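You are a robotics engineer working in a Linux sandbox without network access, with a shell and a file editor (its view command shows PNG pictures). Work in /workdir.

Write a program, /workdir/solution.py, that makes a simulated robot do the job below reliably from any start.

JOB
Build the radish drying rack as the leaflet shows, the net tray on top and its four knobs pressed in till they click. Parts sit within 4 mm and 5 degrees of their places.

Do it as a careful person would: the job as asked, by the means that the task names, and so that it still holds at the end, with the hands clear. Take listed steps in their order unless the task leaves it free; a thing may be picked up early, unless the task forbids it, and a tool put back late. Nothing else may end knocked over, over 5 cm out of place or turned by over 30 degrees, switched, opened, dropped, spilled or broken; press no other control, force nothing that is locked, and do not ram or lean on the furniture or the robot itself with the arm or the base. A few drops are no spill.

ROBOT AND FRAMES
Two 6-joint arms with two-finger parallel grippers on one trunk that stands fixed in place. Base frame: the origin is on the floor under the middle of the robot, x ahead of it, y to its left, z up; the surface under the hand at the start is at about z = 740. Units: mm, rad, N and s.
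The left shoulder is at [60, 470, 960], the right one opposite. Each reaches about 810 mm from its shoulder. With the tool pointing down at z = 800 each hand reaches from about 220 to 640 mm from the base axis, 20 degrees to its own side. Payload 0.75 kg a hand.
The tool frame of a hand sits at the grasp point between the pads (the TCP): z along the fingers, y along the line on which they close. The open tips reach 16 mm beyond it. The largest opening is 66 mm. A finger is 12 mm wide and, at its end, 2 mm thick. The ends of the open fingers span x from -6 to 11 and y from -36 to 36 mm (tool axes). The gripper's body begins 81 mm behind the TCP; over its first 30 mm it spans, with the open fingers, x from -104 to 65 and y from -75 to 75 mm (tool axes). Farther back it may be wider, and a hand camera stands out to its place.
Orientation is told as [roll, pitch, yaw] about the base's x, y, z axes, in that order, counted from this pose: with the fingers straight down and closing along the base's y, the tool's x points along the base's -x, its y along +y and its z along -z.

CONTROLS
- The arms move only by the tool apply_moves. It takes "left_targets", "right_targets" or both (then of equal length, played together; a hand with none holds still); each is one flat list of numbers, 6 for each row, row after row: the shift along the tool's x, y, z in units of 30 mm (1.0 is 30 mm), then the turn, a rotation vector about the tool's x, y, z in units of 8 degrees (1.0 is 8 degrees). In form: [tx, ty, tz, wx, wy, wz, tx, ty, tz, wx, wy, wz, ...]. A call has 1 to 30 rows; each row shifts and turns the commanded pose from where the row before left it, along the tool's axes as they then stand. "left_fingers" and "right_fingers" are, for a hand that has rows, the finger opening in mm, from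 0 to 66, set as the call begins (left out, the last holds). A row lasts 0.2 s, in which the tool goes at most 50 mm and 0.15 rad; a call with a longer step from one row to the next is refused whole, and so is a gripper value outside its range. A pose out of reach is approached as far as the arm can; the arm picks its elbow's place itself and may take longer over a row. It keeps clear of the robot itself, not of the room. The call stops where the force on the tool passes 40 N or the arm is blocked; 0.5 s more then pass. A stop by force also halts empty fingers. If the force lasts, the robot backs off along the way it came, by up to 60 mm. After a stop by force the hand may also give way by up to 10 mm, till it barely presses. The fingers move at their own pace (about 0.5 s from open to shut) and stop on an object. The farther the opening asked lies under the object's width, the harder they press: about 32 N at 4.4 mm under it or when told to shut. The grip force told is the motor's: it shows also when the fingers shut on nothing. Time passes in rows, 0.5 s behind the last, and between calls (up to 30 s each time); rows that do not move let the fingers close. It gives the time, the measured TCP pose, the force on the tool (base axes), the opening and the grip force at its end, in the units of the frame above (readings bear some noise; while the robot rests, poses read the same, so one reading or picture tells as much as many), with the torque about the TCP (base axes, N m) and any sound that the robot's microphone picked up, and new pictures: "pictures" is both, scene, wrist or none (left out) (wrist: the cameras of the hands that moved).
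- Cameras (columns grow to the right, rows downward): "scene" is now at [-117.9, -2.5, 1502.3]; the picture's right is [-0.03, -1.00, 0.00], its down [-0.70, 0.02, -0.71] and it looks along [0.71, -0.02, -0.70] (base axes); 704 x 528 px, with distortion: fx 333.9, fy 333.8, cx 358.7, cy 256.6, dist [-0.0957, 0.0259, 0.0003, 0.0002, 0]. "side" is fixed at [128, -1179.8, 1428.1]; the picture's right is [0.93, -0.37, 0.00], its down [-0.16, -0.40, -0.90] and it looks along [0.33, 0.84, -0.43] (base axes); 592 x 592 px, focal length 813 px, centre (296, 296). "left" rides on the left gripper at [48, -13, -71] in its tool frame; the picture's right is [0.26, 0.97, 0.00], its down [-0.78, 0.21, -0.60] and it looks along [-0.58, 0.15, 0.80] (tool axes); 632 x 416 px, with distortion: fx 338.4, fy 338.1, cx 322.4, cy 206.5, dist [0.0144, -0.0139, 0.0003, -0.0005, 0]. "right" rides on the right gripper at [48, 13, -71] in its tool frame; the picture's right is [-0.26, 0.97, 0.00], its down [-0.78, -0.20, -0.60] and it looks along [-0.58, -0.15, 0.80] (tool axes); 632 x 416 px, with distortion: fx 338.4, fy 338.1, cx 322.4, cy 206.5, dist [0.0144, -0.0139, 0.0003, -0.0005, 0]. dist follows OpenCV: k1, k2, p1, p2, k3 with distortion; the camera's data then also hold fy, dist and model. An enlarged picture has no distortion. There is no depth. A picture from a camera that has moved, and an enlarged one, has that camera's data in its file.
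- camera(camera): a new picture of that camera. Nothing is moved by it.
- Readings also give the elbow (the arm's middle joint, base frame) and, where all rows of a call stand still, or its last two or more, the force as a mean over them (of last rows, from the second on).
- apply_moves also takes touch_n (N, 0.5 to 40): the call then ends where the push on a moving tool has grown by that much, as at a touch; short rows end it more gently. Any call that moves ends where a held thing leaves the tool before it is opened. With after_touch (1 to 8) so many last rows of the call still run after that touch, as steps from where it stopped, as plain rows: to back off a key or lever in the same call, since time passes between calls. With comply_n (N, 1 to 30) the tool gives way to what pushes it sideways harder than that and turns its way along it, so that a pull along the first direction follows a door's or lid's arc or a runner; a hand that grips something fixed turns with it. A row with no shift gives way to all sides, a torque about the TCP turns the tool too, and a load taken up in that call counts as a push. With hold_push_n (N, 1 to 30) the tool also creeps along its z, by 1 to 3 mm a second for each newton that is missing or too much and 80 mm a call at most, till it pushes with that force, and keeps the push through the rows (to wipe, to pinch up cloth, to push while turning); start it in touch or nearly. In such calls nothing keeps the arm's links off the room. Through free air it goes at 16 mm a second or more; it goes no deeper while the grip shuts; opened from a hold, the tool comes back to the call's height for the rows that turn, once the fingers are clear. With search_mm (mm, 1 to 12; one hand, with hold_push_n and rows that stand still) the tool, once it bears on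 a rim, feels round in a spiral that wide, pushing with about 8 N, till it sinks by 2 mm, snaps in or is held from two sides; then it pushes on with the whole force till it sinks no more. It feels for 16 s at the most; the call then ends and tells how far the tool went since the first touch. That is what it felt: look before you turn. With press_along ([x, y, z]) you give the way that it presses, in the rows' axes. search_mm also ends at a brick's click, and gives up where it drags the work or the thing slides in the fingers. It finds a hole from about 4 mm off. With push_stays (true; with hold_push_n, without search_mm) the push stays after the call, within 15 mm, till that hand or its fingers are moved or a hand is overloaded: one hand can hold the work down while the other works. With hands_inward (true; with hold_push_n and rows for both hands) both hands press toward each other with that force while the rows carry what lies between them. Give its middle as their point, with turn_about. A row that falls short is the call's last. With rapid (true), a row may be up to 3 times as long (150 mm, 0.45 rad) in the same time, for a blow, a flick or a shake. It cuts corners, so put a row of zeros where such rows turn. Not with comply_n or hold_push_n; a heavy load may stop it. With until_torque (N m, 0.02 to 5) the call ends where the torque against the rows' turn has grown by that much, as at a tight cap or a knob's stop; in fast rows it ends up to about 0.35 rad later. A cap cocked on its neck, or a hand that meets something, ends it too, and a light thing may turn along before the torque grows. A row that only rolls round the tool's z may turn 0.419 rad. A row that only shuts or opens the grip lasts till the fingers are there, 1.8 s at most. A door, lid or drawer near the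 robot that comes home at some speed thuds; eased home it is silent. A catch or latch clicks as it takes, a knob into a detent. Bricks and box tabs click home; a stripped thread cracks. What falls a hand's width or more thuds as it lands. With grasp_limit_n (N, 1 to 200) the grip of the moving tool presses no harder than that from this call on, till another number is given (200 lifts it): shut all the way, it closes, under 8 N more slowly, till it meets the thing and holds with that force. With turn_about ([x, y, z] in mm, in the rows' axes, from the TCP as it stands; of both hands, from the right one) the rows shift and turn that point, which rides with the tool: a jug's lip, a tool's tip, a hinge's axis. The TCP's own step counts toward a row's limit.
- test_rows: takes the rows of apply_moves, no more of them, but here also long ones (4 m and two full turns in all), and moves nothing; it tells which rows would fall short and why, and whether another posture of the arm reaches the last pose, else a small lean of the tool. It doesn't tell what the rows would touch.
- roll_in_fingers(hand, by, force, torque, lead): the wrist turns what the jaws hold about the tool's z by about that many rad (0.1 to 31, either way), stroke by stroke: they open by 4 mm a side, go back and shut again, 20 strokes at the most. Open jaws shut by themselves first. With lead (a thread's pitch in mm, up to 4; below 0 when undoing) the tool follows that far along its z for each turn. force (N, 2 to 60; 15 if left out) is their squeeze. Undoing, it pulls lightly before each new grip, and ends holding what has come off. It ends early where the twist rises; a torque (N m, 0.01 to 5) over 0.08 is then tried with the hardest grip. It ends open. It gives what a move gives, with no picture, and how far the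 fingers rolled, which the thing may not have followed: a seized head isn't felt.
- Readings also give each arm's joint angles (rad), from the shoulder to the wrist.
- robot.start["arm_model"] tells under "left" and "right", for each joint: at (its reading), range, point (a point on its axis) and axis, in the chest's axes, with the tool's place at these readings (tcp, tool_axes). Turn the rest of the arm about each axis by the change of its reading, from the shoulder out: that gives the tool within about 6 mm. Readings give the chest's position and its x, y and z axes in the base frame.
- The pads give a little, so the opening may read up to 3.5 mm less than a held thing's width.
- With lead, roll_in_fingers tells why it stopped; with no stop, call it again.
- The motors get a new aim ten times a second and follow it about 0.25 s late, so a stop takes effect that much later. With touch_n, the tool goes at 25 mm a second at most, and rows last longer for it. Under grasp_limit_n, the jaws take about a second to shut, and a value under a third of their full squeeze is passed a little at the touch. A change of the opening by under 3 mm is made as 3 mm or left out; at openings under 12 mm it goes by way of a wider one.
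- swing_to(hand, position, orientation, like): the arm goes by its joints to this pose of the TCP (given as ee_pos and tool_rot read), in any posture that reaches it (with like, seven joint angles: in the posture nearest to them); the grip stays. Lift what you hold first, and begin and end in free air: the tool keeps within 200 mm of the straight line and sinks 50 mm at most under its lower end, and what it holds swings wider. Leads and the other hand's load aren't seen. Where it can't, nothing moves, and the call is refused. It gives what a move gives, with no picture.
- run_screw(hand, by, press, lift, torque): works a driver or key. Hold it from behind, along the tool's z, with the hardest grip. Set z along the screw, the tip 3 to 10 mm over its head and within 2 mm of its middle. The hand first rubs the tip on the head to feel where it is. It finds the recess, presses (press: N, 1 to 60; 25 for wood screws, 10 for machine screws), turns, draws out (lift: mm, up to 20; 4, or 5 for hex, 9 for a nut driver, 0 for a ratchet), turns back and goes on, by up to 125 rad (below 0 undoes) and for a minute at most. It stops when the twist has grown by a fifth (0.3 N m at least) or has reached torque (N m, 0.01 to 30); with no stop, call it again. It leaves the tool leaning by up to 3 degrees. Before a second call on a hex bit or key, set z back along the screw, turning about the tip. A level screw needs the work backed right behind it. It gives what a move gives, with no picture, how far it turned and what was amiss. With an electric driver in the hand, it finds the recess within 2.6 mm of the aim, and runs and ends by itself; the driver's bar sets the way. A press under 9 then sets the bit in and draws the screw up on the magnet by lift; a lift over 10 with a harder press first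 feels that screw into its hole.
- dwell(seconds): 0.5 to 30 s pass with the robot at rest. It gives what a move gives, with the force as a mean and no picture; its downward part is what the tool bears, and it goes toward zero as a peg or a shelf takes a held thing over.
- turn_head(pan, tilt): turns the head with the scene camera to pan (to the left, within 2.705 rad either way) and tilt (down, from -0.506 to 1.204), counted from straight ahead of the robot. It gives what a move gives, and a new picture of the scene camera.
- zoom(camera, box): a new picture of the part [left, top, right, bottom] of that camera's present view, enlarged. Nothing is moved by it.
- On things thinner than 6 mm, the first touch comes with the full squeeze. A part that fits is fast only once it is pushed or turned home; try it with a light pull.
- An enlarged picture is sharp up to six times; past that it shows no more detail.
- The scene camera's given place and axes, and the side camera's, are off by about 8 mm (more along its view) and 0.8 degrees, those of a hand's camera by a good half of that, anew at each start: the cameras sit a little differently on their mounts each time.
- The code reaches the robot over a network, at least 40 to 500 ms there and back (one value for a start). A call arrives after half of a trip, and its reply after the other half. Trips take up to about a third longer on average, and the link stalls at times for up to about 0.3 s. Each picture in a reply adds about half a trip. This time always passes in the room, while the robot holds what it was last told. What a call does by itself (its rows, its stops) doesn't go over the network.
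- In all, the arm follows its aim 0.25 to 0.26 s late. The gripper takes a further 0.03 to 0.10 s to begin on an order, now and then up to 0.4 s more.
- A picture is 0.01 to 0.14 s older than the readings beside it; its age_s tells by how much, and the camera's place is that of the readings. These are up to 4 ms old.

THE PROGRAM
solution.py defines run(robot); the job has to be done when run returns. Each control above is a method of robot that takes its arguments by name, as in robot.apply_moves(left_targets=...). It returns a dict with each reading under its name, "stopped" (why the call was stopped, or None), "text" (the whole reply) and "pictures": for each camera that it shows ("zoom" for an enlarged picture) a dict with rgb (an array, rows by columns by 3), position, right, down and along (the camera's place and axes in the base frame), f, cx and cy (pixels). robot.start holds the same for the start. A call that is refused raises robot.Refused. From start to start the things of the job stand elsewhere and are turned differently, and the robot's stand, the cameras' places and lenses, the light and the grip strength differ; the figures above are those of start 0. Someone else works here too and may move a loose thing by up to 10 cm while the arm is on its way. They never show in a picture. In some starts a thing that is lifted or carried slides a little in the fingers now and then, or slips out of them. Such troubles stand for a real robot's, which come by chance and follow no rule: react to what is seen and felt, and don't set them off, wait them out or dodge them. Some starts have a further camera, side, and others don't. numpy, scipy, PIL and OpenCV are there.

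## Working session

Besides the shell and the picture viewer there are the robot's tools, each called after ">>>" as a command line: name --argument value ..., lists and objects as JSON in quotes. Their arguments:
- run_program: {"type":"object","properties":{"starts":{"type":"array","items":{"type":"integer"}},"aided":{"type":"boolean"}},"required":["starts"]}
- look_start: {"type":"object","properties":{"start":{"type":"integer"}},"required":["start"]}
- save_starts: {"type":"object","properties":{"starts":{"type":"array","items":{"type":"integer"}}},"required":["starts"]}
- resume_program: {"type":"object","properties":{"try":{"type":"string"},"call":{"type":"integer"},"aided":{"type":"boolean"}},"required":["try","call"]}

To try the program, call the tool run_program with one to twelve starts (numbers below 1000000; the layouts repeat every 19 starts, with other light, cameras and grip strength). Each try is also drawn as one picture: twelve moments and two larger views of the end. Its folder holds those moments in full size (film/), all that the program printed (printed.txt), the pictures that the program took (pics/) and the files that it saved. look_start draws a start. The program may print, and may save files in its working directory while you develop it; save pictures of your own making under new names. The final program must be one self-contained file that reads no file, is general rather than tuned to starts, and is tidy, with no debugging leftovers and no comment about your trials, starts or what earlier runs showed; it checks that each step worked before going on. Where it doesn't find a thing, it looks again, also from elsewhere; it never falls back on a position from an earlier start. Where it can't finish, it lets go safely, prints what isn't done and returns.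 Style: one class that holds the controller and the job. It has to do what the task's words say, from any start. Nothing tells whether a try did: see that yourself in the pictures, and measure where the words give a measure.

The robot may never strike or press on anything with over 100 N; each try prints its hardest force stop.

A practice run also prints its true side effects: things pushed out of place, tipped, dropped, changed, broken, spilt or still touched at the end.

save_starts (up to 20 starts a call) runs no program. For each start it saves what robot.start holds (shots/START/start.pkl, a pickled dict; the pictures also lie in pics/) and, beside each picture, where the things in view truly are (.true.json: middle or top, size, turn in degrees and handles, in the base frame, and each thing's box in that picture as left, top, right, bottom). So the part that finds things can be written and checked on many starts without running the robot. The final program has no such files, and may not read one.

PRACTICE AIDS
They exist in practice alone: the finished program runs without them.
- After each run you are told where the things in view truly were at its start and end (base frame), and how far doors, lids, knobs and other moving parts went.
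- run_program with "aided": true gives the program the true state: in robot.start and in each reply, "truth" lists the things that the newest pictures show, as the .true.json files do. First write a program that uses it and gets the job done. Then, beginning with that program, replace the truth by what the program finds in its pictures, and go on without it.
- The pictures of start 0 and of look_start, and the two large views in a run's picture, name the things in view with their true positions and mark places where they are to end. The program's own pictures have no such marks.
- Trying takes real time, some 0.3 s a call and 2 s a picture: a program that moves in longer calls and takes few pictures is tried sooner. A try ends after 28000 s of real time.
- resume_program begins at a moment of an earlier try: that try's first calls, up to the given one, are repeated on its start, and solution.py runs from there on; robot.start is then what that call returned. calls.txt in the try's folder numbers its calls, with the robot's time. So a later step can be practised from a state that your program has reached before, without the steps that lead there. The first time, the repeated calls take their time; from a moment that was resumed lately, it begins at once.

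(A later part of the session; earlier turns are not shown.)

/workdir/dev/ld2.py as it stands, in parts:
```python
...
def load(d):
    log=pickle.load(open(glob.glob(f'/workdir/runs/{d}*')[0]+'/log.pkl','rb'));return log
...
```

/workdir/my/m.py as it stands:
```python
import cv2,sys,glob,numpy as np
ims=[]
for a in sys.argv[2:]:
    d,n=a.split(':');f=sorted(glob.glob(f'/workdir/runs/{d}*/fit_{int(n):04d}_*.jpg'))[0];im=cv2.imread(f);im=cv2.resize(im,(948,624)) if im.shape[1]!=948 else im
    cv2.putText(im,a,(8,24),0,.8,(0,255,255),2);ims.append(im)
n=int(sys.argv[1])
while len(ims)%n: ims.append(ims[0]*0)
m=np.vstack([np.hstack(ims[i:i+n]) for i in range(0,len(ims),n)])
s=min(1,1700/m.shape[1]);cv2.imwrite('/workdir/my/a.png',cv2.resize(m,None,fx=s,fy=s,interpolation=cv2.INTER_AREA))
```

```bash
cd /workdir; cat > my/calls.py <<'E'
import pickle,numpy as np,sys,glob
d,a,n0,n1=sys.argv[1:5]
log=pickle.load(open(glob.glob(f'/workdir/runs/{d}*')[0]+'/log.pkl','rb'))
for i in range(int(n0),int(n1)+1):
    nm,k,r=log[i]
    if a+'_ee_pos' not in r: continue
    T=np.reshape(k.get(a+'_targets',[]),(-1,6))
    print(i,nm[:5],len(T),'sum',np.round(T[:,:3].sum(0)*30,1),k.get(a+'_fingers'),k.get('grasp_limit_n'),'|',r['t'],r[a+'_ee_pos'],np.round(np.degrees(r[a+'_tool_rot']),1),'w',r[a+'_gripper_width'],r[a+'_gripper_force'],'F',r[a+'_ft_force'],r['stopped'],r.get('heard'))
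    if r.get('truth') and len(sys.argv)>5: print('    ',[(t['name'][:6],t['centre'],t['tilt']) for t in r['truth'] if 'tray' in t['name'] or t['centre'][2]>850])
E
python my/calls.py 074_start117 left 358 368 t | cut -c1-260; python my/m.py 3 074_start117:363 074_start117:365 074_start117:368
```

```text
358 apply 1 sum [ 1.3 -0.4  1.9] None None | 731.8 [620.1, 80.7, 920.3] [  0.6 -35.3 -31.5] w 18.1 2.8 F [-0.9, 1.4, 0.0] None None
     [('drip t', [499.0, 46.0, 756.0], 0), ('slatte', [499.0, 45.0, 846.0], 0), ('net tr', [492.0, -373.0, 756.0], 0), ('bamboo', [623.0, 84.0, 899.0], 1)]
359 apply 1 sum [0. 0. 0.] None None | 732.8 [620.2, 80.7, 920.3] [  0.6 -35.3 -31.5] w 18.1 2.6 F [-0.9, 1.3, 0.8] None None
     [('drip t', [499.0, 46.0, 756.0], 0), ('slatte', [499.0, 45.0, 846.0], 0), ('net tr', [492.0, -373.0, 756.0], 0), ('bamboo', [623.0, 84.0, 899.0], 1)]
360 apply 1 sum [3.  0.2 3.7] None None | 734.6 [621.5, 80.3, 919.4] [  0.3 -35.8 -31.4] w 18.2 2.4 F [0.7, -1.2, 0.9] None None
     [('drip t', [499.0, 46.0, 756.0], 0), ('slatte', [500.0, 45.0, 846.0], 0), ('net tr', [492.0, -373.0, 756.0], 0), ('bamboo', [624.0, 83.0, 898.0], 1)]
361 apply 1 sum [3.8 0.  4.5] None None | 735.5 [620.6, 80.6, 912.0] [  0.3 -35.7 -31.5] w 18.3 2.7 F [2.8, -2.1, 2.6] None None
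     [('drip t', [499.0, 46.0, 756.0], 0), ('slatte', [500.0, 45.0, 846.0], 0), ('net tr', [492.0, -373.0, 756.0], 0), ('bamboo', [623.0, 84.0, 891.0], 0)]
362 apply 11 sum [ 8.9 -1.2 12.1] None None | 738.6 [621.7, 80.2, 905.0] [  0.3 -36.3 -31.6] w 18.4 2.8 F [2.5, -1.1, 3.2] None None
     [('drip t', [499.0, 46.0, 756.0], 0), ('slatte', [500.0, 45.0, 846.0], 0), ('net tr', [492.0, -373.0, 756.0], 0), ('bamboo', [624.0, 83.0, 891.0], 0)]
363 apply 1 sum [0. 0. 0.] None None | 739.6 [621.2, 80.4, 902.8] [  0.3 -36.2 -31.5] w 18.2 2.8 F [0.5, 0.0, 2.5] None None
     [('drip t', [499.0, 46.0, 756.0], 0), ('slatte', [500.0, 45.0, 846.0], 0), ('net tr', [492.0, -373.0, 756.0], 0), ('bamboo', [624.0, 83.0, 891.0], 0)]
364 apply 5 sum [ 4.3 -1.1  4.3] None None | 742.2 [620.1, 81.1, 892.5] [  0.5 -36.3 -31.7] w 18.2 2.1 F [3.1, -1.3, 2.7] None None
     [('drip t', [499.0, 46.0, 756.0], 0), ('slatte', [500.0, 46.0, 846.0], 0), ('net tr', [492.0, -373.0, 756.0], 0), ('bamboo', [623.0, 84.0, 891.0], 0)]
365 apply 1 sum [0. 0. 0.] None None | 743.2 [620.1, 81.1, 892.4] [  0.5 -36.3 -31.7] w 18.2 2.0 F [3.7, -1.9, 2.9] None None
     [('drip t', [499.0, 46.0, 756.0], 0), ('slatte', [499.0, 46.0, 846.0], 0), ('net tr', [492.0, -373.0, 756.0], 0), ('bamboo', [623.0, 84.0, 891.0], 0)]
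366 apply 2 sum [0. 0. 0.] 38.19300682359662 None | 745.0 [618.7, 82.3, 892.5] [  0.5 -35.7 -31.2] w 38.2 0.1 F [-4.6, 2.8, 0.0] None None
     [('drip t', [503.0, 47.0, 756.0], 0), ('slatte', [503.0, 47.0, 846.0], 0), ('net tr', [492.0, -373.0, 756.0], 0), ('bamboo', [630.0, 80.0, 892.0], 2)]
367 apply 5 sum [-17.   -0.3 -64.2] None None | 746.8 [600.0, 92.7, 939.5] [  0.7 -34.6 -31.3] w 38.2 0.0 F [4.9, -3.6, 0.0] None thud
     [('drip t', [506.0, 47.0, 756.0], 0), ('slatte', [506.0, 47.0, 846.0], 0), ('net tr', [492.0, -373.0, 756.0], 0)]
368 apply 1 sum [0. 0. 0.] None None | 747.8 [599.0, 92.6, 938.7] [  0.7 -34.5 -31.3] w 38.2 0.0 F [4.9, -2.7, -1.3] None None
     [('drip t', [506.0, 47.0, 756.0], 0), ('slatte', [506.0, 47.0, 846.0], 0), ('net tr', [492.0, -373.0, 756.0], 0)]
```

View /workdir/my/a.png

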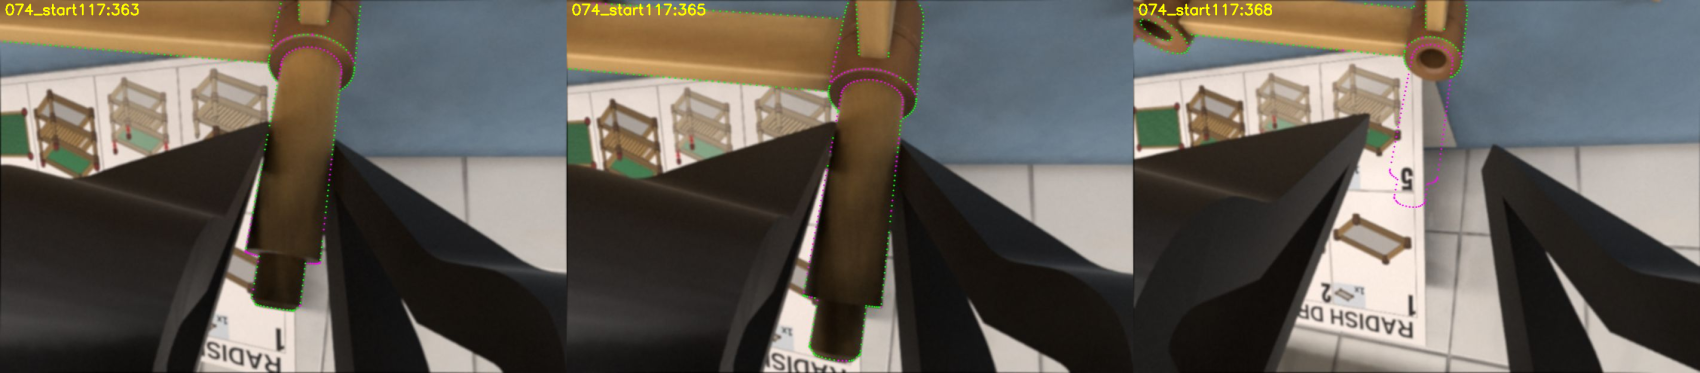

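```bash
cd /workdir && wc -l src/*.py && cat src/e_arms.py
```

```text
    19 src/0_head.py
   105 src/a_geometry.py
   127 src/b_shapes.py
   244 src/c_vision.py
   137 src/d_parts.py
   215 src/dd_search.py
   184 src/e_arms.py
    81 src/f_room.py
   199 src/g_plans.py
   799 src/h_job.py
  2110 total
# ---------------------------------------------------------------- arms and hands

UPPER_ARM, UPPER_BEND, FOREARM, HAND_LENGTH = 305.86, 0.196, 300.0, 199.8
JOINT_LOW = np.array([-1.9, -1.5, 0.6, -2.6, 0.22, -2.98])
JOINT_HIGH = np.array([1.9, 1.22, 2.95, 2.6, 2.12, 2.98])
FRICTION = np.array([1.5, 4.5, 6.0, 2.0, 2.0, 2.0]) / 1000  # how far an aim runs ahead of its joint, unloaded
STIFFNESS = np.array([230, 230, 230, 45, 45, 45]) * 1e3  # N mm per rad
LINK_WEIGHTS = np.array([10.9, 11.0, 5.15])  # N, as if at the elbow, the wrist and the TCP
EASY_LOAD = 13.2e3  # N mm; with an eighth more the shoulder can no longer lift
SHIFT_GRID = np.array(list(itertools.product(range(-4, 5), repeat=3)), float)
ERROR_SPREAD = np.r_[np.full(6, 0.05), spread(12, 1.2), spread(1, 0.3)]
MOUNTS = {"left": (48, -12.7, -70, -0.544, -0.4181, 1.2642),
          "right": (48, 12.7, -70, -0.4479, -0.5822, 1.7592)}
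HAND_BODY = [block((-28, 28), (-75, 75), (-115, -78), DARK), block((-112, 0), (-32, 32), (-160, -86), DARK),
             hull([(x, y, z) for x, z in ((25, -70), (57, -66), (66, -78), (25, -115)) for y in (-26, 26)], DARK),
             block((-38, 38), (-45, 45), (-225, -110), DARK)]


def finger_shape(side):
    blade = [(x, y, 16.2) for x in (-1.55, 8.36) for y in (0, 2)]
    blade += [(x, y, -39.7) for x, y in ((21.1, 5.46), (19.67, 26.3), (-21.43, 5.46), (-20.43, 26.3))]
    knuckle = [(x, y, z) for y in (5.5, 30)
               for x, z in ((19.6, -36.7), (28.6, -45.7), (32.6, -53.7), (29.6, -65), (-22.4, -39.7), (-30.4, -65))]
    return shape([], [hull(np.multiply(blade, (1, side, 1)), DARK)], [hull(np.multiply(knuckle, (1, side, 1)), DARK)])


def make_arm(name):
    """An arm: its joints as read (q) and as commanded (aim), its errors, and the nodes of its hand."""
    side = 1 if name == "left" else -1
    hand = frame(np.eye(4))
    return SimpleNamespace(
        name=name, side=side, shoulder=np.array([60.0, 470 * side, 960]), hand=hand, held=None, fumbled=False,
        q=None, aim=None, way=np.zeros(6), sag=np.zeros(6), width=66.0, force=np.zeros(3),
        errors=np.zeros(18), slack=np.eye(4), sightings=[], camera=frame(twist(np.array(MOUNTS[name])), hand),
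        body=frame(np.eye(4), hand, shape(hidden=HAND_BODY), kind="hand"),
        fingers=[frame(np.eye(4), hand, finger_shape(s), kind="finger") for s in (-1, 1)])


def elbow_and_wrist(q):
    """Their places, seen from the shoulder."""
    upper, fore = q[1] + UPPER_BEND, q[1] + q[2]
    elbow = UPPER_ARM * np.array([np.sin(upper), 0, np.cos(upper)])
    return np.array([elbow, elbow + FOREARM * np.array([np.sin(fore), 0, np.cos(fore)])]) @ about_z(q[0]).T


def forward(q):
    """The tool's pose, seen from the shoulder."""
    R = about_z(q[0]) @ about_y(q[1] + q[2]) @ about_z(q[3]) @ about_y(q[4]) @ about_z(q[5])
    return pose(elbow_and_wrist(q)[1] + HAND_LENGTH * R[:, 2], R)


def backward(T):
    """The joints for a tool pose seen from the shoulder, elbow up; None if it lies too far."""
    wrist = T[:3, 3] - HAND_LENGTH * T[:3, 2]
    out, span = np.hypot(*wrist[:2]), np.linalg.norm(wrist)
    cosine = (UPPER_ARM ** 2 + span ** 2 - FOREARM ** 2) / (2 * UPPER_ARM * span)
    if cosine > 1:
        return None
    upper = np.arctan2(out, wrist[2]) - np.arccos(cosine)
    fore = np.arctan2(out - UPPER_ARM * np.sin(upper), wrist[2] - UPPER_ARM * np.cos(upper))
    M = (about_z(bearing(wrist)) @ about_y(fore)).T @ T[:3, :3]
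    return np.array([bearing(wrist), upper - UPPER_BEND, fore - upper + UPPER_BEND, np.arctan2(M[1, 2], M[0, 2]),
                     np.arccos(np.clip(M[2, 2], -1, 1)), np.arctan2(M[2, 1], -M[2, 0])])


def shifted_aim(aim, by):
    """The joint aim for a commanded pose that is shifted without a turn."""
    found = backward(shifted(forward(aim), by))
    if found is None:
        raise RuntimeError("an arm cannot reach")
    return aim + wrap(found - aim)


def jacobian(q):
    """How the tool shifts and turns, in base axes, with each joint."""
    T = forward(q)
    moved = [forward(q + step) for step in 1e-5 * np.eye(6)]
    return 1e5 * np.array([np.r_[M[:3, 3] - T[:3, 3], rotation_vector(M[:3, :3] @ T[:3, :3].T)] for M in moved]).T


def modelled_pose(arm, q, errors):
    """Where the hand truly is at these readings, given the errors of the joints, the base and the tool."""
    return shifted(twist(errors[6:12]) @ forward(q + errors[:6]) @ twist(errors[12:]), arm.shoulder)


def hand_pose(arm, q):
    return modelled_pose(arm, q, arm.errors) @ arm.slack


def keep_pose(arm):
    """Takes the hand's pose as it was just seen to be the true one for the readings near by."""
    arm.slack = inverse(modelled_pose(arm, arm.q, arm.errors)) @ arm.hand.T


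def joints_for(arm, T, margin=0.0):
    """The readings that truly put the hand at T; None if they lie beyond the limits less a margin."""
    errors = arm.errors
    q = backward(inverse(twist(errors[6:12])) @ shifted(T, -arm.shoulder) @ inverse(twist(errors[12:]) @ arm.slack))
    if q is None:
        return None
    q = wrap(q - errors[:6])
    return q if np.all((q > JOINT_LOW + margin) & (q < JOINT_HIGH - margin)) else None


def learn_errors(arm):
    """Fits the arm's errors to the poses in which its camera has seen the hand."""
    def misses(x):
        return np.concatenate([untwist(inverse(modelled_pose(arm, q, x * ERROR_SPREAD)) @ T) / doubt
                               for q, T, doubt in arm.sightings] + [x])

    result = least_squares(misses, arm.errors / ERROR_SPREAD, loss="soft_l1", f_scale=2.5, max_nfev=12)
    arm.errors = result.x * ERROR_SPREAD


def shoulder_load(q, load):
    """The torque on the shoulder from the weight of the arm, and of a load that has its pose in the hand."""
    T, outward = forward(q), about_z(q[0])[:, 0]
    torque = LINK_WEIGHTS @ np.vstack([elbow_and_wrist(q), T[:3, 3]]) @ outward
    return torque + (WEIGHTS[load.kind] * carry(T, load.T[:3, 3]) @ outward if load else 0)


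def friction(arm, q):
    """The joints' friction at q; the shoulder's grows with its load."""
    return FRICTION + (0, 0.26 * shoulder_load(q, arm.held) / STIFFNESS[1], 0, 0, 0, 0)


def aim_for(arm, q):
    """The aims that bring the joints to q, on the way that they are going."""
    return q + FRICTION + friction(arm, q) * (arm.way - 1) + arm.sag


def give_way(way, step, band):
    """What joints do when their aims step: how far they move, and how far they then pull against their friction."""
    strain = way * band + step
    return strain - np.clip(strain, -band, band), np.clip(strain / band, -1, 1)


def shift_for(arm, q, way, point, goal, height_weight, caution):
    """The shift of the command that brings a point of the hand nearest to goal, whichever joints stick.

    The more caution, the less the shift differs from the way to goal itself.
    """
    here = carry(hand_pose(arm, q), point)
    motion = 1e5 * np.array([carry(hand_pose(arm, q + step), point) - here for step in 1e-5 * np.eye(6)])
    steps = np.linalg.inv(jacobian(q))[:, :3].T
    best = miss = goal - here
    bands = np.outer((0.75, 1.25), friction(arm, q))
    for size in (4.5, 1.2, 0.3):
        shifts = best + size * SHIFT_GRID
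        cost = (caution * (shifts - miss) ** 2).sum(1)
        for band in bands:
            cost += (((give_way(way, shifts @ steps, band)[0] @ motion - miss) * (1, 1, height_weight)) ** 2).sum(1)
        best = shifts[cost.argmin()]
    return best


def leaning(heading, tilt, roll=0.0):
    """A tool that points down and leans its tips toward heading, the camera behind them; degrees of tilt and roll."""
    return about_z(heading) @ about_y(np.pi - np.radians(tilt)) @ about_z(np.radians(roll))


def rows_between(aims):
    """The rows of apply_moves that take the commanded pose through these joint aims."""
    poses = [forward(aim) for aim in aims]
    steps = [untwist(inverse(A) @ B) for A, B in zip(poses, poses[1:])]
    return np.array(steps) / np.r_[np.full(3, 30), np.full(3, np.radians(8))]


def joint_line(start, end, step, eased=True):
    """Joint vectors from start (left out) to end, with the tool going step mm a row at most."""
    A, B = forward(start), forward(end)
    length = max(np.abs(end - start)[:3].max() * 400, np.linalg.norm(B[:3, 3] - A[:3, 3]))
    count = int(max(length / step, np.abs(end - start).max() / 0.12)) + 1
    while True:
        share = np.arange(count + 1) / count
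        share = 0.2 * share + 0.4 * (1 - np.cos(np.pi * share)) if eased else share
        path = start + np.outer(share, end - start)
        shift, turn = np.linalg.norm(rows_between(path).reshape(-1, 2, 3), axis=2).max(0)
        excess = max(shift * 30 / step, turn / 0.88)
        if excess <= 1:
            return list(path[1:])
        count = int(count * excess) + 1
```

```bash
cd /workdir && cat src/h_job.py | sed -n 1,420p
```

```text
# ---------------------------------------------------------------- the job

STEPS = [("drip tray", "drip tray"), ("lower posts", "post"), ("slatted tray", "slatted tray"),
         ("upper posts", "post"), ("net tray", "net tray"), ("knobs", "knob")]  # name, kind of part
PATIENCE = 8  # troubles without a part being added
WORKTOP = [(x, y, TABLE_Z) for x in (190, 800) for y in (-760, 760)] + [(600, 0, 1000)]
SITES = [pose((x, y, TABLE_Z), about_z(turn)) for x in range(440, 561, 20) for y in range(-260, 261, 15)
         for turn in np.radians(np.arange(0, 180, 15))]
LOOKOUTS = [(520, 330, -1.4), (330, 200, -0.3), (330, 420, 0.3), (560, 260, -0.7)]  # x, y, heading on the left side
TRAY_LOOKOUTS = [(20, 190, 0, 0, 0), (-110, 150, 0, 28, 0), (-20, 170, 0, 15, 80), (0, 190, 0, 30, 160),
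                 (-20, 170, 0, 15, -80), (-40, 170, 1.3, 25, 0), (-40, 170, -1.3, 25, 0)]  # ahead, up, turn, tilt, roll
RESISTANCE = 6.5  # N; a larger upward force tells that the hand or its load rests on something
TOUCH = 3.6  # N; on the way down, so much more than the load's weight tells that it has met something
CAUTION = np.array([0.08, 0.08, 0.02])
LEAD = 0.4  # a hand that meets resistance strays outward, so it aims this much short
PLAYS = {"post": 1.3, "knob": 2.0} | dict.fromkeys(TRAYS, 1.5)  # mm and degrees; further out of line, a part jams
UPRIGHT = 1.05  # degrees; a post that is let go leaning more may jump out of its socket
FRESH_HOLD = spread(2, 2)  # how well it is known where a part lies in the fingers that have just shut on it
KNOB_PROUD = 2.3  # a knob that has not clicked stands this much above its seat


class RackBuilder:
    """Drives both arms and builds the rack. A step that goes wrong raises RuntimeError."""

    def __init__(self, robot):
        self.robot = robot
        self.arms = [make_arm("left"), make_arm("right")]
        self.head, self.head_picture = frame(np.eye(4)), None
        self.lens = frame(np.eye(4), self.head)
        self.things, self.fence, self.table = [], np.zeros((0, 3)), None
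        self.awkward, self.missed, self.clicked, self.snapped = [], [], set(), False
        self.site, self.surveyed, self.calibrated = None, False, False
        self.step, self.setbacks = 0, 0
        self.read(robot.start)
        for arm in self.arms:
            arm.aim = arm.q.copy()

    # ------------------------------------------------------------ moving

    def read(self, reply):
        """Takes in the readings of a reply, and what was heard: a knob's click, or something that fell."""
        heard = str(reply.get("heard", ""))
        self.snapped |= "snap" in heard
        self.surveyed &= "thud" not in heard
        for arm in self.arms:
            turn = Rotation.from_euler("xyz", reply[f"{arm.name}_tool_rot"]).as_matrix() @ TOOL_DOWN
            arm.q = backward(pose(reply[f"{arm.name}_ee_pos"] - arm.shoulder, turn))
            arm.width = reply[f"{arm.name}_gripper_width"]
            arm.force = np.array(reply.get(f"{arm.name}_mean force", reply[f"{arm.name}_ft_force"]))
            arm.hand.T = hand_pose(arm, arm.q)
            for side, finger in zip((-1, 1), arm.fingers):
                finger.T = pose((0, side * arm.width / 2, 0))

    def send(self, arm, aims, opening=None, **options):
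        """Takes the commanded pose through these joint aims."""
        aims = [q for a, b in zip([arm.aim] + aims, aims) for q in joint_line(a, b, 48, eased=False)]
        if opening is not None:
            options[f"{arm.name}_fingers"] = opening
        for first in range(0, len(aims), 30):
            batch = aims[first:first + 30]
            options[f"{arm.name}_targets"] = rows_between([arm.aim] + batch).ravel().tolist()
            reply = self.robot.apply_moves(**options)
            self.read(reply)
            halted = reply["stopped"] or "out of reach" in reply["text"]
            arm.aim = arm.q.copy() if halted else batch[-1]
            if halted:
                arm.way, arm.sag = np.zeros(6), np.zeros(6)
            if arm.held and arm.width < WIDTHS[arm.held.kind] / 2:
                self.things.remove(arm.held)
                lost, arm.held = arm.held, None
                raise RuntimeError(f"the {lost.kind} slipped out of the {arm.name} hand")
            if halted:
                raise RuntimeError(f"the {arm.name} arm stopped: {reply['stopped'] or 'out of reach'}")
        return reply

    def drive(self, arm, path, **options):
        """Moves the joints along a path through free air, each aimed ahead by its friction."""
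        q, aims = arm.q, []
        for goal in path:
            arm.way = np.where(np.abs(goal - q) > 1e-4, np.sign(goal - q), arm.way)
            q = goal
            aims.append(aim_for(arm, q))
        self.send(arm, aims, **options)
        arm.sag += 0.5 * (q - arm.q)

    def slide(self, arm, point, goal, step=5.0, height_weight=1.0, caution=0.004):
        """Takes a point of the hand straight to goal. The command only shifts, as small turns get lost."""
        start, first = carry(arm.hand.T, point), arm.q
        q, aims = arm.q, [arm.aim]
        count = int(np.linalg.norm(goal - start) / step) + 1
        for place in np.linspace(start, goal, count + 1)[1:]:
            aim = shifted_aim(aims[-1], shift_for(arm, q, arm.way, point, place, height_weight, caution))
            moved, arm.way = give_way(arm.way, aim - aims[-1], friction(arm, q))
            q = q + moved
            aims.append(aim)
        self.send(arm, aims[1:])
        unforeseen = (np.abs(q - first) < 1e-4) & (np.abs(arm.q - first) > 0.002)
        arm.way = np.where(unforeseen, np.sign(arm.q - first), arm.way)

    def settle(self, arm, point, goal, height=1.5, tries=5):
        """Brings a point of the hand onto goal, in height to within height; gives how far it stays above."""
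        for _ in range(tries):
            miss = goal - carry(arm.hand.T, point)
            if np.hypot(*miss[:2]) < 0.7 and abs(miss[2]) < height or miss[2] < 0 and arm.force[2] > RESISTANCE:
                break
            self.slide(arm, point, goal, 12, 0.7 / height)
        return (carry(arm.hand.T, point) - goal)[2]

    def lift(self, arm, point, by):
        """Raises a point of the hand straight up, the first part of the way with care."""
        start = carry(arm.hand.T, point)
        for height in (5, 11, by, by):
            if carry(arm.hand.T, point)[2] < start[2] + height - 3:
                self.slide(arm, point, start + height * UP, 4)

    def square_up(self, arm, T, tolerance):
        """Turns the hand to T, first a little aside so that the last turn is large enough to be followed."""
        for _ in range(4):
            miss = rotation_vector(T[:3, :3] @ arm.hand.T[:3, :3].T)
            if np.linalg.norm(miss / np.radians(tolerance)) < 1:
                break
            goal = self.reach(arm, T)
            arm.sag += arm.aim - aim_for(arm, arm.q)
            self.drive(arm, [goal + (0, -0.004, 0, 0, 0.03, 0), goal])

    def reach(self, arm, T):
        """The joints for a hand pose."""
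        q = joints_for(arm, T)
        if q is None:
            raise RuntimeError(f"the {arm.name} arm cannot reach")
        return q

    def points(self, *left_out):
        """All that the arms keep clear of, apart from these things."""
        return obstacles([thing for thing in self.things if thing not in left_out], self.fence)

    def travel(self, arm, T, **options):
        """Takes the hand to T, clear of everything."""
        arm.slack = np.eye(4)
        path = route(arm, self.reach(arm, T), self.points(arm.held))
        if path is None:
            raise RuntimeError(f"there is no free way for the {arm.name} arm")
        self.drive(arm, path, **options)

    def visit(self, arm, T):
        """Takes the empty hand to a lookout; tells whether there was room for it."""
        q = joints_for(arm, T, 0.05)
        if q is None or clearance(arm, q, self.points(), 66) < SAFE_GAP + 5:
            return False
        self.travel(arm, T, opening=66)
        return True

    def set_fingers(self, arm, opening):
        self.send(arm, [arm.aim] * 2, opening=opening, **({} if opening else {"grasp_limit_n": 200}))

    def park(self, *arms):
        """Takes the arms out of each other's way and out of the head's view."""
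        for arm in arms:
            T = pose((330, 640 * arm.side, 1060), leaning(0.56 * arm.side, 0))
            if arm.held:
                T = hand_pose(arm, raised(arm, np.r_[0.56 * arm.side, arm.q[1:]], 1060, 0))
            if np.linalg.norm(place_of(arm.hand) - T[:3, 3]) < 40:
                continue
            if route(arm, self.reach(arm, T), self.points(arm.held)) is None:
                self.drive(arm, joint_line(arm.q, raised(arm, arm.q, place_of(arm.hand)[2] + 70, 0), 15))
            self.travel(arm, T)

    def make_way(self, arm):
        self.park(*(other for other in self.arms if other is not arm))

    # ------------------------------------------------------------ seeing

    def hand_view(self, arm):
        return make_view(self.send(arm, [arm.aim], pictures="wrist")["pictures"][arm.name], arm.camera)

    def head_view(self, points, lens):
        """A sharp view of the region round the points, put together from enlarged pictures."""
        picture = self.head_picture
        local = carry(inverse(self.head.T), points)
        pixels = picture["f"] * local[:, :2] / local[:, 2:] + (picture["cx"], picture["cy"])
        (left, top), (right, bottom) = np.clip([pixels.min(0) - 6, pixels.max(0) + 6], 0, picture["rgb"].shape[1::-1])
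        cuts = np.linspace(left, right, int(0.7 * (right - left) / (bottom - top)) + 2)
        boxes = [(max(left, a - 4), top, min(right, b + 4), bottom) for a, b in zip(cuts, cuts[1:])]
        tiles = [self.robot.zoom(camera="scene", box=[int(v) for v in box])["pictures"]["zoom"] for box in boxes]
        return make_view(stitch(tiles), lens)

    def turn_head(self, pan):
        self.head_picture = self.robot.turn_head(pan=pan, tilt=0.85)["pictures"]["scene"]
        self.head.T = camera_pose(self.head_picture)

    def calibrate_head(self):
        """Finds how the scene camera sits on its mount from the trays, which lie flat and are of known size."""
        self.turn_head(0.0)
        self.lens.T = np.eye(4)
        view, trays = balance(self.head_view(WORKTOP, self.lens)), []
        table = table_cells(view)[1]
        for kind in TRAYS[::-1]:
            tray = part(kind, seek_tray(view, trays, table, kind, 0))
            if agreement(fit([view], [tray], [(tray, spread(6, (1, 1, 3)))])[0])[0] > 0.55:
                trays.append(part(kind, pose((*tray.T[:2, 3], TABLE_Z), about_z(bearing(tray.T[:, 0])))))
        for _ in range(2):
            fit([view], trays, [(self.lens, spread(8, 0.8))] + [(t, leeway(t, 15, 3)) for t in trays], search=False)

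    def missing(self, kind):
        return COUNTS[kind] - len(of_kind(self.things, kind))

    def gather(self, view, hands):
        """Adds the posts and knobs that lie about in a view, as far as any are missing."""
        for kind in ("knob", "post"):
            for _ in range(self.missing(kind)):
                self.things += find_stray(view, self.things + hands, self.table, kind)

    def survey(self):
        """Finds all parts anew, and what else stands on the table."""
        self.park(*self.arms)
        held = [arm.held for arm in self.arms if arm.held]
        boards = [board.T for board in of_kind(self.things, "board")]
        for pan in (0.0, 0.15, -0.15):
            self.turn_head(pan)
            view = balance(self.head_view(WORKTOP, self.lens))
            bare, table = table_cells(view)
            things = find_kit(view, table, [kind for kind in TRAYS if not of_kind(held, kind)], boards)
            lacking = [kind for kind in TRAYS + ["board"] if len(of_kind(things + held, kind)) < COUNTS[kind]]
            if not lacking:
                break
        else:
            raise RuntimeError(f"the {lacking[0]} is not to be seen")
        foreign = clutter(view, things, bare)
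        self.things, self.table, self.fence = things + held, table & ~foreign, fence_round(foreign)
        self.gather(view, [])
        if not held:
            self.search_closely()
        self.awkward = [thing for thing in of_kind(self.things, "post", "knob") if thing.parent is None]
        self.surveyed = True

    def search_closely(self):
        """Looks with the hand cameras, from several sides, for posts and knobs that the head cannot see."""
        for arm, (x, y, heading) in itertools.product(self.arms, LOOKOUTS):
            if self.calibrated and (self.missing("post") > 0 or self.missing("knob") > 0):
                self.make_way(arm)
                if self.visit(arm, pose((x, y * arm.side, 1050), leaning(heading * arm.side, 0))):
                    view = self.hand_view(arm)
                    fit([view], self.things + arm.fingers, [(arm.hand, spread(3, 0.6))], wanted=self.things)
                    self.gather(balance(view), arm.fingers)

    def calibrate_camera(self, arm, views):
        """Finds where the camera sits on the hand from the open fingers, which are all that these views share."""
        view = SimpleNamespace(**vars(views[0]) | {"rgb": np.median([view.rgb for view in views], axis=0)})
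        before, results = arm.camera.T, []
        for depth in range(-12, 13, 3):
            arm.camera.T = twist(np.array(MOUNTS[arm.name])) @ pose(depth * UP)
            for doubt in (spread((3, 3, 2), 0.4), spread(1, 0.3)):
                groups, _ = fit([view], arm.fingers, [(arm.camera, doubt)])
            results.append((agreement(groups)[0], arm.camera.T))
        arm.camera.T = max(results, key=lambda result: result[0])[1]
        arm.sightings = [(q, T @ before @ inverse(arm.camera.T), doubt) for q, T, doubt in arm.sightings]

    def calibrate_arm(self, arm, tray):
        """Finds the arm's errors from pictures of a tray."""
        arm.sightings, arm.errors, views = [], np.zeros(18), []
        heading = bearing(place_of(tray) - arm.shoulder)
        near = max(0.0, np.linalg.norm((place_of(tray) - arm.shoulder)[:2]) - 500)
        for ahead, height, turn, tilt, roll in TRAY_LOOKOUTS:
            place = place_of(tray) + about_z(heading) @ (ahead - near, 0, height)
            if not self.visit(arm, pose(place, leaning(heading + turn, tilt, roll))):
                continue
            views.append(self.hand_view(arm))
            self.calibrate_camera(arm, views)
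            doubt = spread(*((14, 3.5), (8, 2.5), (5, 1.5))[min(len(arm.sightings), 2)])
            groups, left = fit(views[-1:], self.things + arm.fingers, [(arm.hand, doubt)], wanted=self.things)
            share, count = agreement(groups)
            if share > 0.7 and count > 60:
                arm.sightings.append((arm.q, arm.hand.T, left[0] + spread(0.5, 0.12)))
            if arm.sightings:
                learn_errors(arm)
            arm.hand.T = hand_pose(arm, arm.q)

    def calibrate(self):
        """Calibrates the head, then each arm over its nearest tray; again if that was moved meanwhile."""
        self.park(*self.arms)
        self.calibrate_head()
        self.survey()
        arms = self.arms
        for _ in range(3):
            trays = [min(of_kind(self.things, *TRAYS), key=lambda t: np.linalg.norm(place_of(t) - arm.shoulder))
                     for arm in arms]
            for arm, tray in zip(arms, trays):
                self.make_way(arm)
                self.calibrate_arm(arm, tray)
            self.survey()
            arms = [arm for arm, tray in zip(arms, trays) if len(arm.sightings) < 4
                    or np.linalg.norm(place_of(of_kind(self.things, tray.kind)[0]) - place_of(tray)) > 3]
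            if not arms:
                self.calibrated = True
                return self.search_closely()
        raise RuntimeError(f"the {arms[0].name} arm could not be calibrated")

    def check_hold(self, arm, view):
        """Sees how the load sits in the fingers; it may have slid or turned between them."""
        thing, hold, results = arm.held, arm.held.T, []
        for handicap, doubt in ((0, thing.doubt), (0.05, FRESH_HOLD), (0.1, spread((7, 1.5, 7), (2, 12, 2)))):
            thing.parent, thing.T = frame(np.eye(4), arm.hand), hold
            groups, left = fit([view], self.things + arm.fingers, [(thing.parent, doubt)], wanted=[thing])
            attach(thing, arm.hand)
            results.append((agreement(groups)[0] - handicap, thing.T, left[0] + spread(0.2, 0.2)))
        share, thing.T, thing.doubt = max(results, key=lambda result: result[0])
        return share

    def look(self, arm, target, play=1.0):
        """Corrects from fresh pictures where the hand, its load and a target are; play scales the target's doubt."""
        views = [self.hand_view(arm)]
        if arm.held:
            self.check_hold(arm, views[0])
        if target is None:
            return views[0]
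        if target.kind == "post" and abs(world(target)[2, 2]) < 0.05:
            self.see_prop(arm, views[0], target)
        root, scene = lineage(target)[-1], self.things + arm.fingers + [arm.body]
        group = family(self.things, root)
        wanted, free = list(group), [(arm.hand, spread(1.5, 0.4)), (root, leeway(root, 5, 2))]
        if target is not root:
            sway = (0.4, 0.4, 0.3) if target.kind in TRAYS else (1.5, 1.5, 0)
            free.append((target, play * spread((0.6, 0.6, 0.4), sway)))
        if arm.held and arm.held.kind in TRAYS:
            lens = frame(np.eye(4), self.lens)
            views.append(self.head_view(skins([target, arm.held]), lens))
            wanted.append(arm.held)
            free += [(lens, spread(2, 0.1)), (arm.held, spread(0.5, 0.3))]
        elif arm.held and sum(len(edges.points) for edges in visible_edges(views[0], scene, group)) < 25:
            return views[0]
        groups, _ = fit(views, scene, free, wanted)
        share, count = agreement(groups, [target])
        if agreement(groups, group)[0] < (0.42 if group[1:] else 0.5) or share < 0.4 and count > 50:
            raise RuntimeError(f"the {target.kind} is not where it was")
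        keep_pose(arm)
        return views[0]

    def see_prop(self, arm, view, post):
        """Sees whether a post that seemed flat to the head lies with one end on something."""
        flat, middle, results = post.T, pose(POST_BODY / 2 * UP), []
        rise = 50 * unit(place_of(self.lens) - place_of(post))
        for pitch in np.radians((0, 11, -11, 22, -22)):
            post.T = shifted(flat @ middle @ pose(turn=about_y(pitch)) @ inverse(middle), abs(pitch) * rise)
            groups, _ = fit([view], self.things + arm.fingers, [(post, leeway(post, 5, 2))], wanted=[post])
            results.append((agreement(groups)[0] - 0.1 * (pitch != 0), post.T))
        post.T = max(results, key=lambda result: result[0])[1]

    def see_lean(self, arm, socket):
        """Sees by how many degrees the post in the hand leans in the socket that it stands in."""
        post, view = arm.held, self.hand_view(arm)
        post.parent, post.T = socket, np.eye(4)
        free = [(arm.hand, spread(1.2, 0.4)), (post, spread((0.25, 0.25, 0.1), (2, 2, 0)))]
        fit([view], self.things + arm.fingers, free, [post, socket.parent])
        attach(post, arm.hand)
        keep_pose(arm)
        return angle_between(world(post)[:3, 2], world(socket)[:3, 2])

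    def see_neighbours(self, arm, view, thing):
        """Corrects from a view where the things round a lying thing are."""
        for other in self.things:
            if other.parent is None and other is not thing and KDTree(skins([other])).query(place_of(thing))[0] < 60:
                before, group = other.T, family(self.things, other)
                if not borne_out(view, [t for t in self.things if t not in group] + arm.fingers, group):
                    other.T = before

    # ------------------------------------------------------------ handling

    def plan(self, thing, goal):
        """The best arm and hold for bringing a thing to goal; after setbacks it also tries others."""
        for arm in self.arms:
            arm.slack = np.eye(4)
        points = self.points(thing)
        return best_move(takings(self.arms, thing, points), goal, points, min(1.0, 0.4 * self.setbacks))

    def seize(self, arm, thing, hold):
        """Grips a thing so that it has the pose hold in the hand; tells whether, seen from near by, there was room."""
        opening = opening_for(part(thing.kind, hold))
        self.travel(arm, world(thing) @ inverse(hold) @ pose(-BACK_OFF * UP), opening=opening)
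        view = self.look(arm, thing)
        T = world(thing) @ inverse(hold)
        if is_lying(thing):
            self.see_neighbours(arm, view, thing)
            if clearance(arm, self.reach(arm, T), self.points(thing), opening, low=True) < 1.5:
                return False
        self.square_up(arm, T @ pose((5 - BACK_OFF) * UP), 1.2)
        self.slide(arm, TCP, carry(T, -20 * UP), 10)
        self.slide(arm, TCP, T[:3, 3] + 2 * UP, 7)
        self.settle(arm, TCP, T[:3, 3], 1.0, 3)
        if np.linalg.norm(place_of(arm.hand) - T[:3, 3]) < 7:
            self.set_fingers(arm, 0)
        if not -3.5 < arm.width - WIDTHS[thing.kind] < 1.5 + 11 * abs(hold[1, 2]):
            self.back_off(arm, opening)
            raise RuntimeError(f"the {arm.name} hand did not get hold of the {thing.kind}")
        thing.origin, thing.doubt, arm.held, arm.fumbled, self.snapped = world(thing), FRESH_HOLD, thing, False, False
        self.awkward = [other for other in self.awkward if other is not thing]
        attach(thing, arm.hand)
        return True

    def back_off(self, arm, opening):
        """Opens the fingers and draws the hand back along them."""
        self.set_fingers(arm, opening)
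        self.slide(arm, TCP, carry(arm.hand.T, -BACK_OFF * UP), 10)

    def release(self, arm, seat, T):
        """Lets go of the load, which then has the pose T in the frame of seat, and draws the hand back."""
        thing, arm.held = arm.held, None
        if thing:
            opening, thing.parent, thing.T = opening_for(thing), seat, T
            self.back_off(arm, opening)

    def glide(self, arm, point, goal, heights, slant):
        """Lowers a point of the hand to these heights above goal till it meets something; gives its offset from goal.

        It steers by slant times its drop at the most, for joints that turn back make the hand jump.
        """
        limit = RESISTANCE if arm.held.kind == "knob" and heights[0] < 12 else TOUCH - WEIGHTS[arm.held.kind]
        for height in heights:
            here = carry(arm.hand.T, point)
            aside, drop = (goal - here) * (1, 1, 0), here[2] - goal[2] - height
            if drop > 0.5:
```

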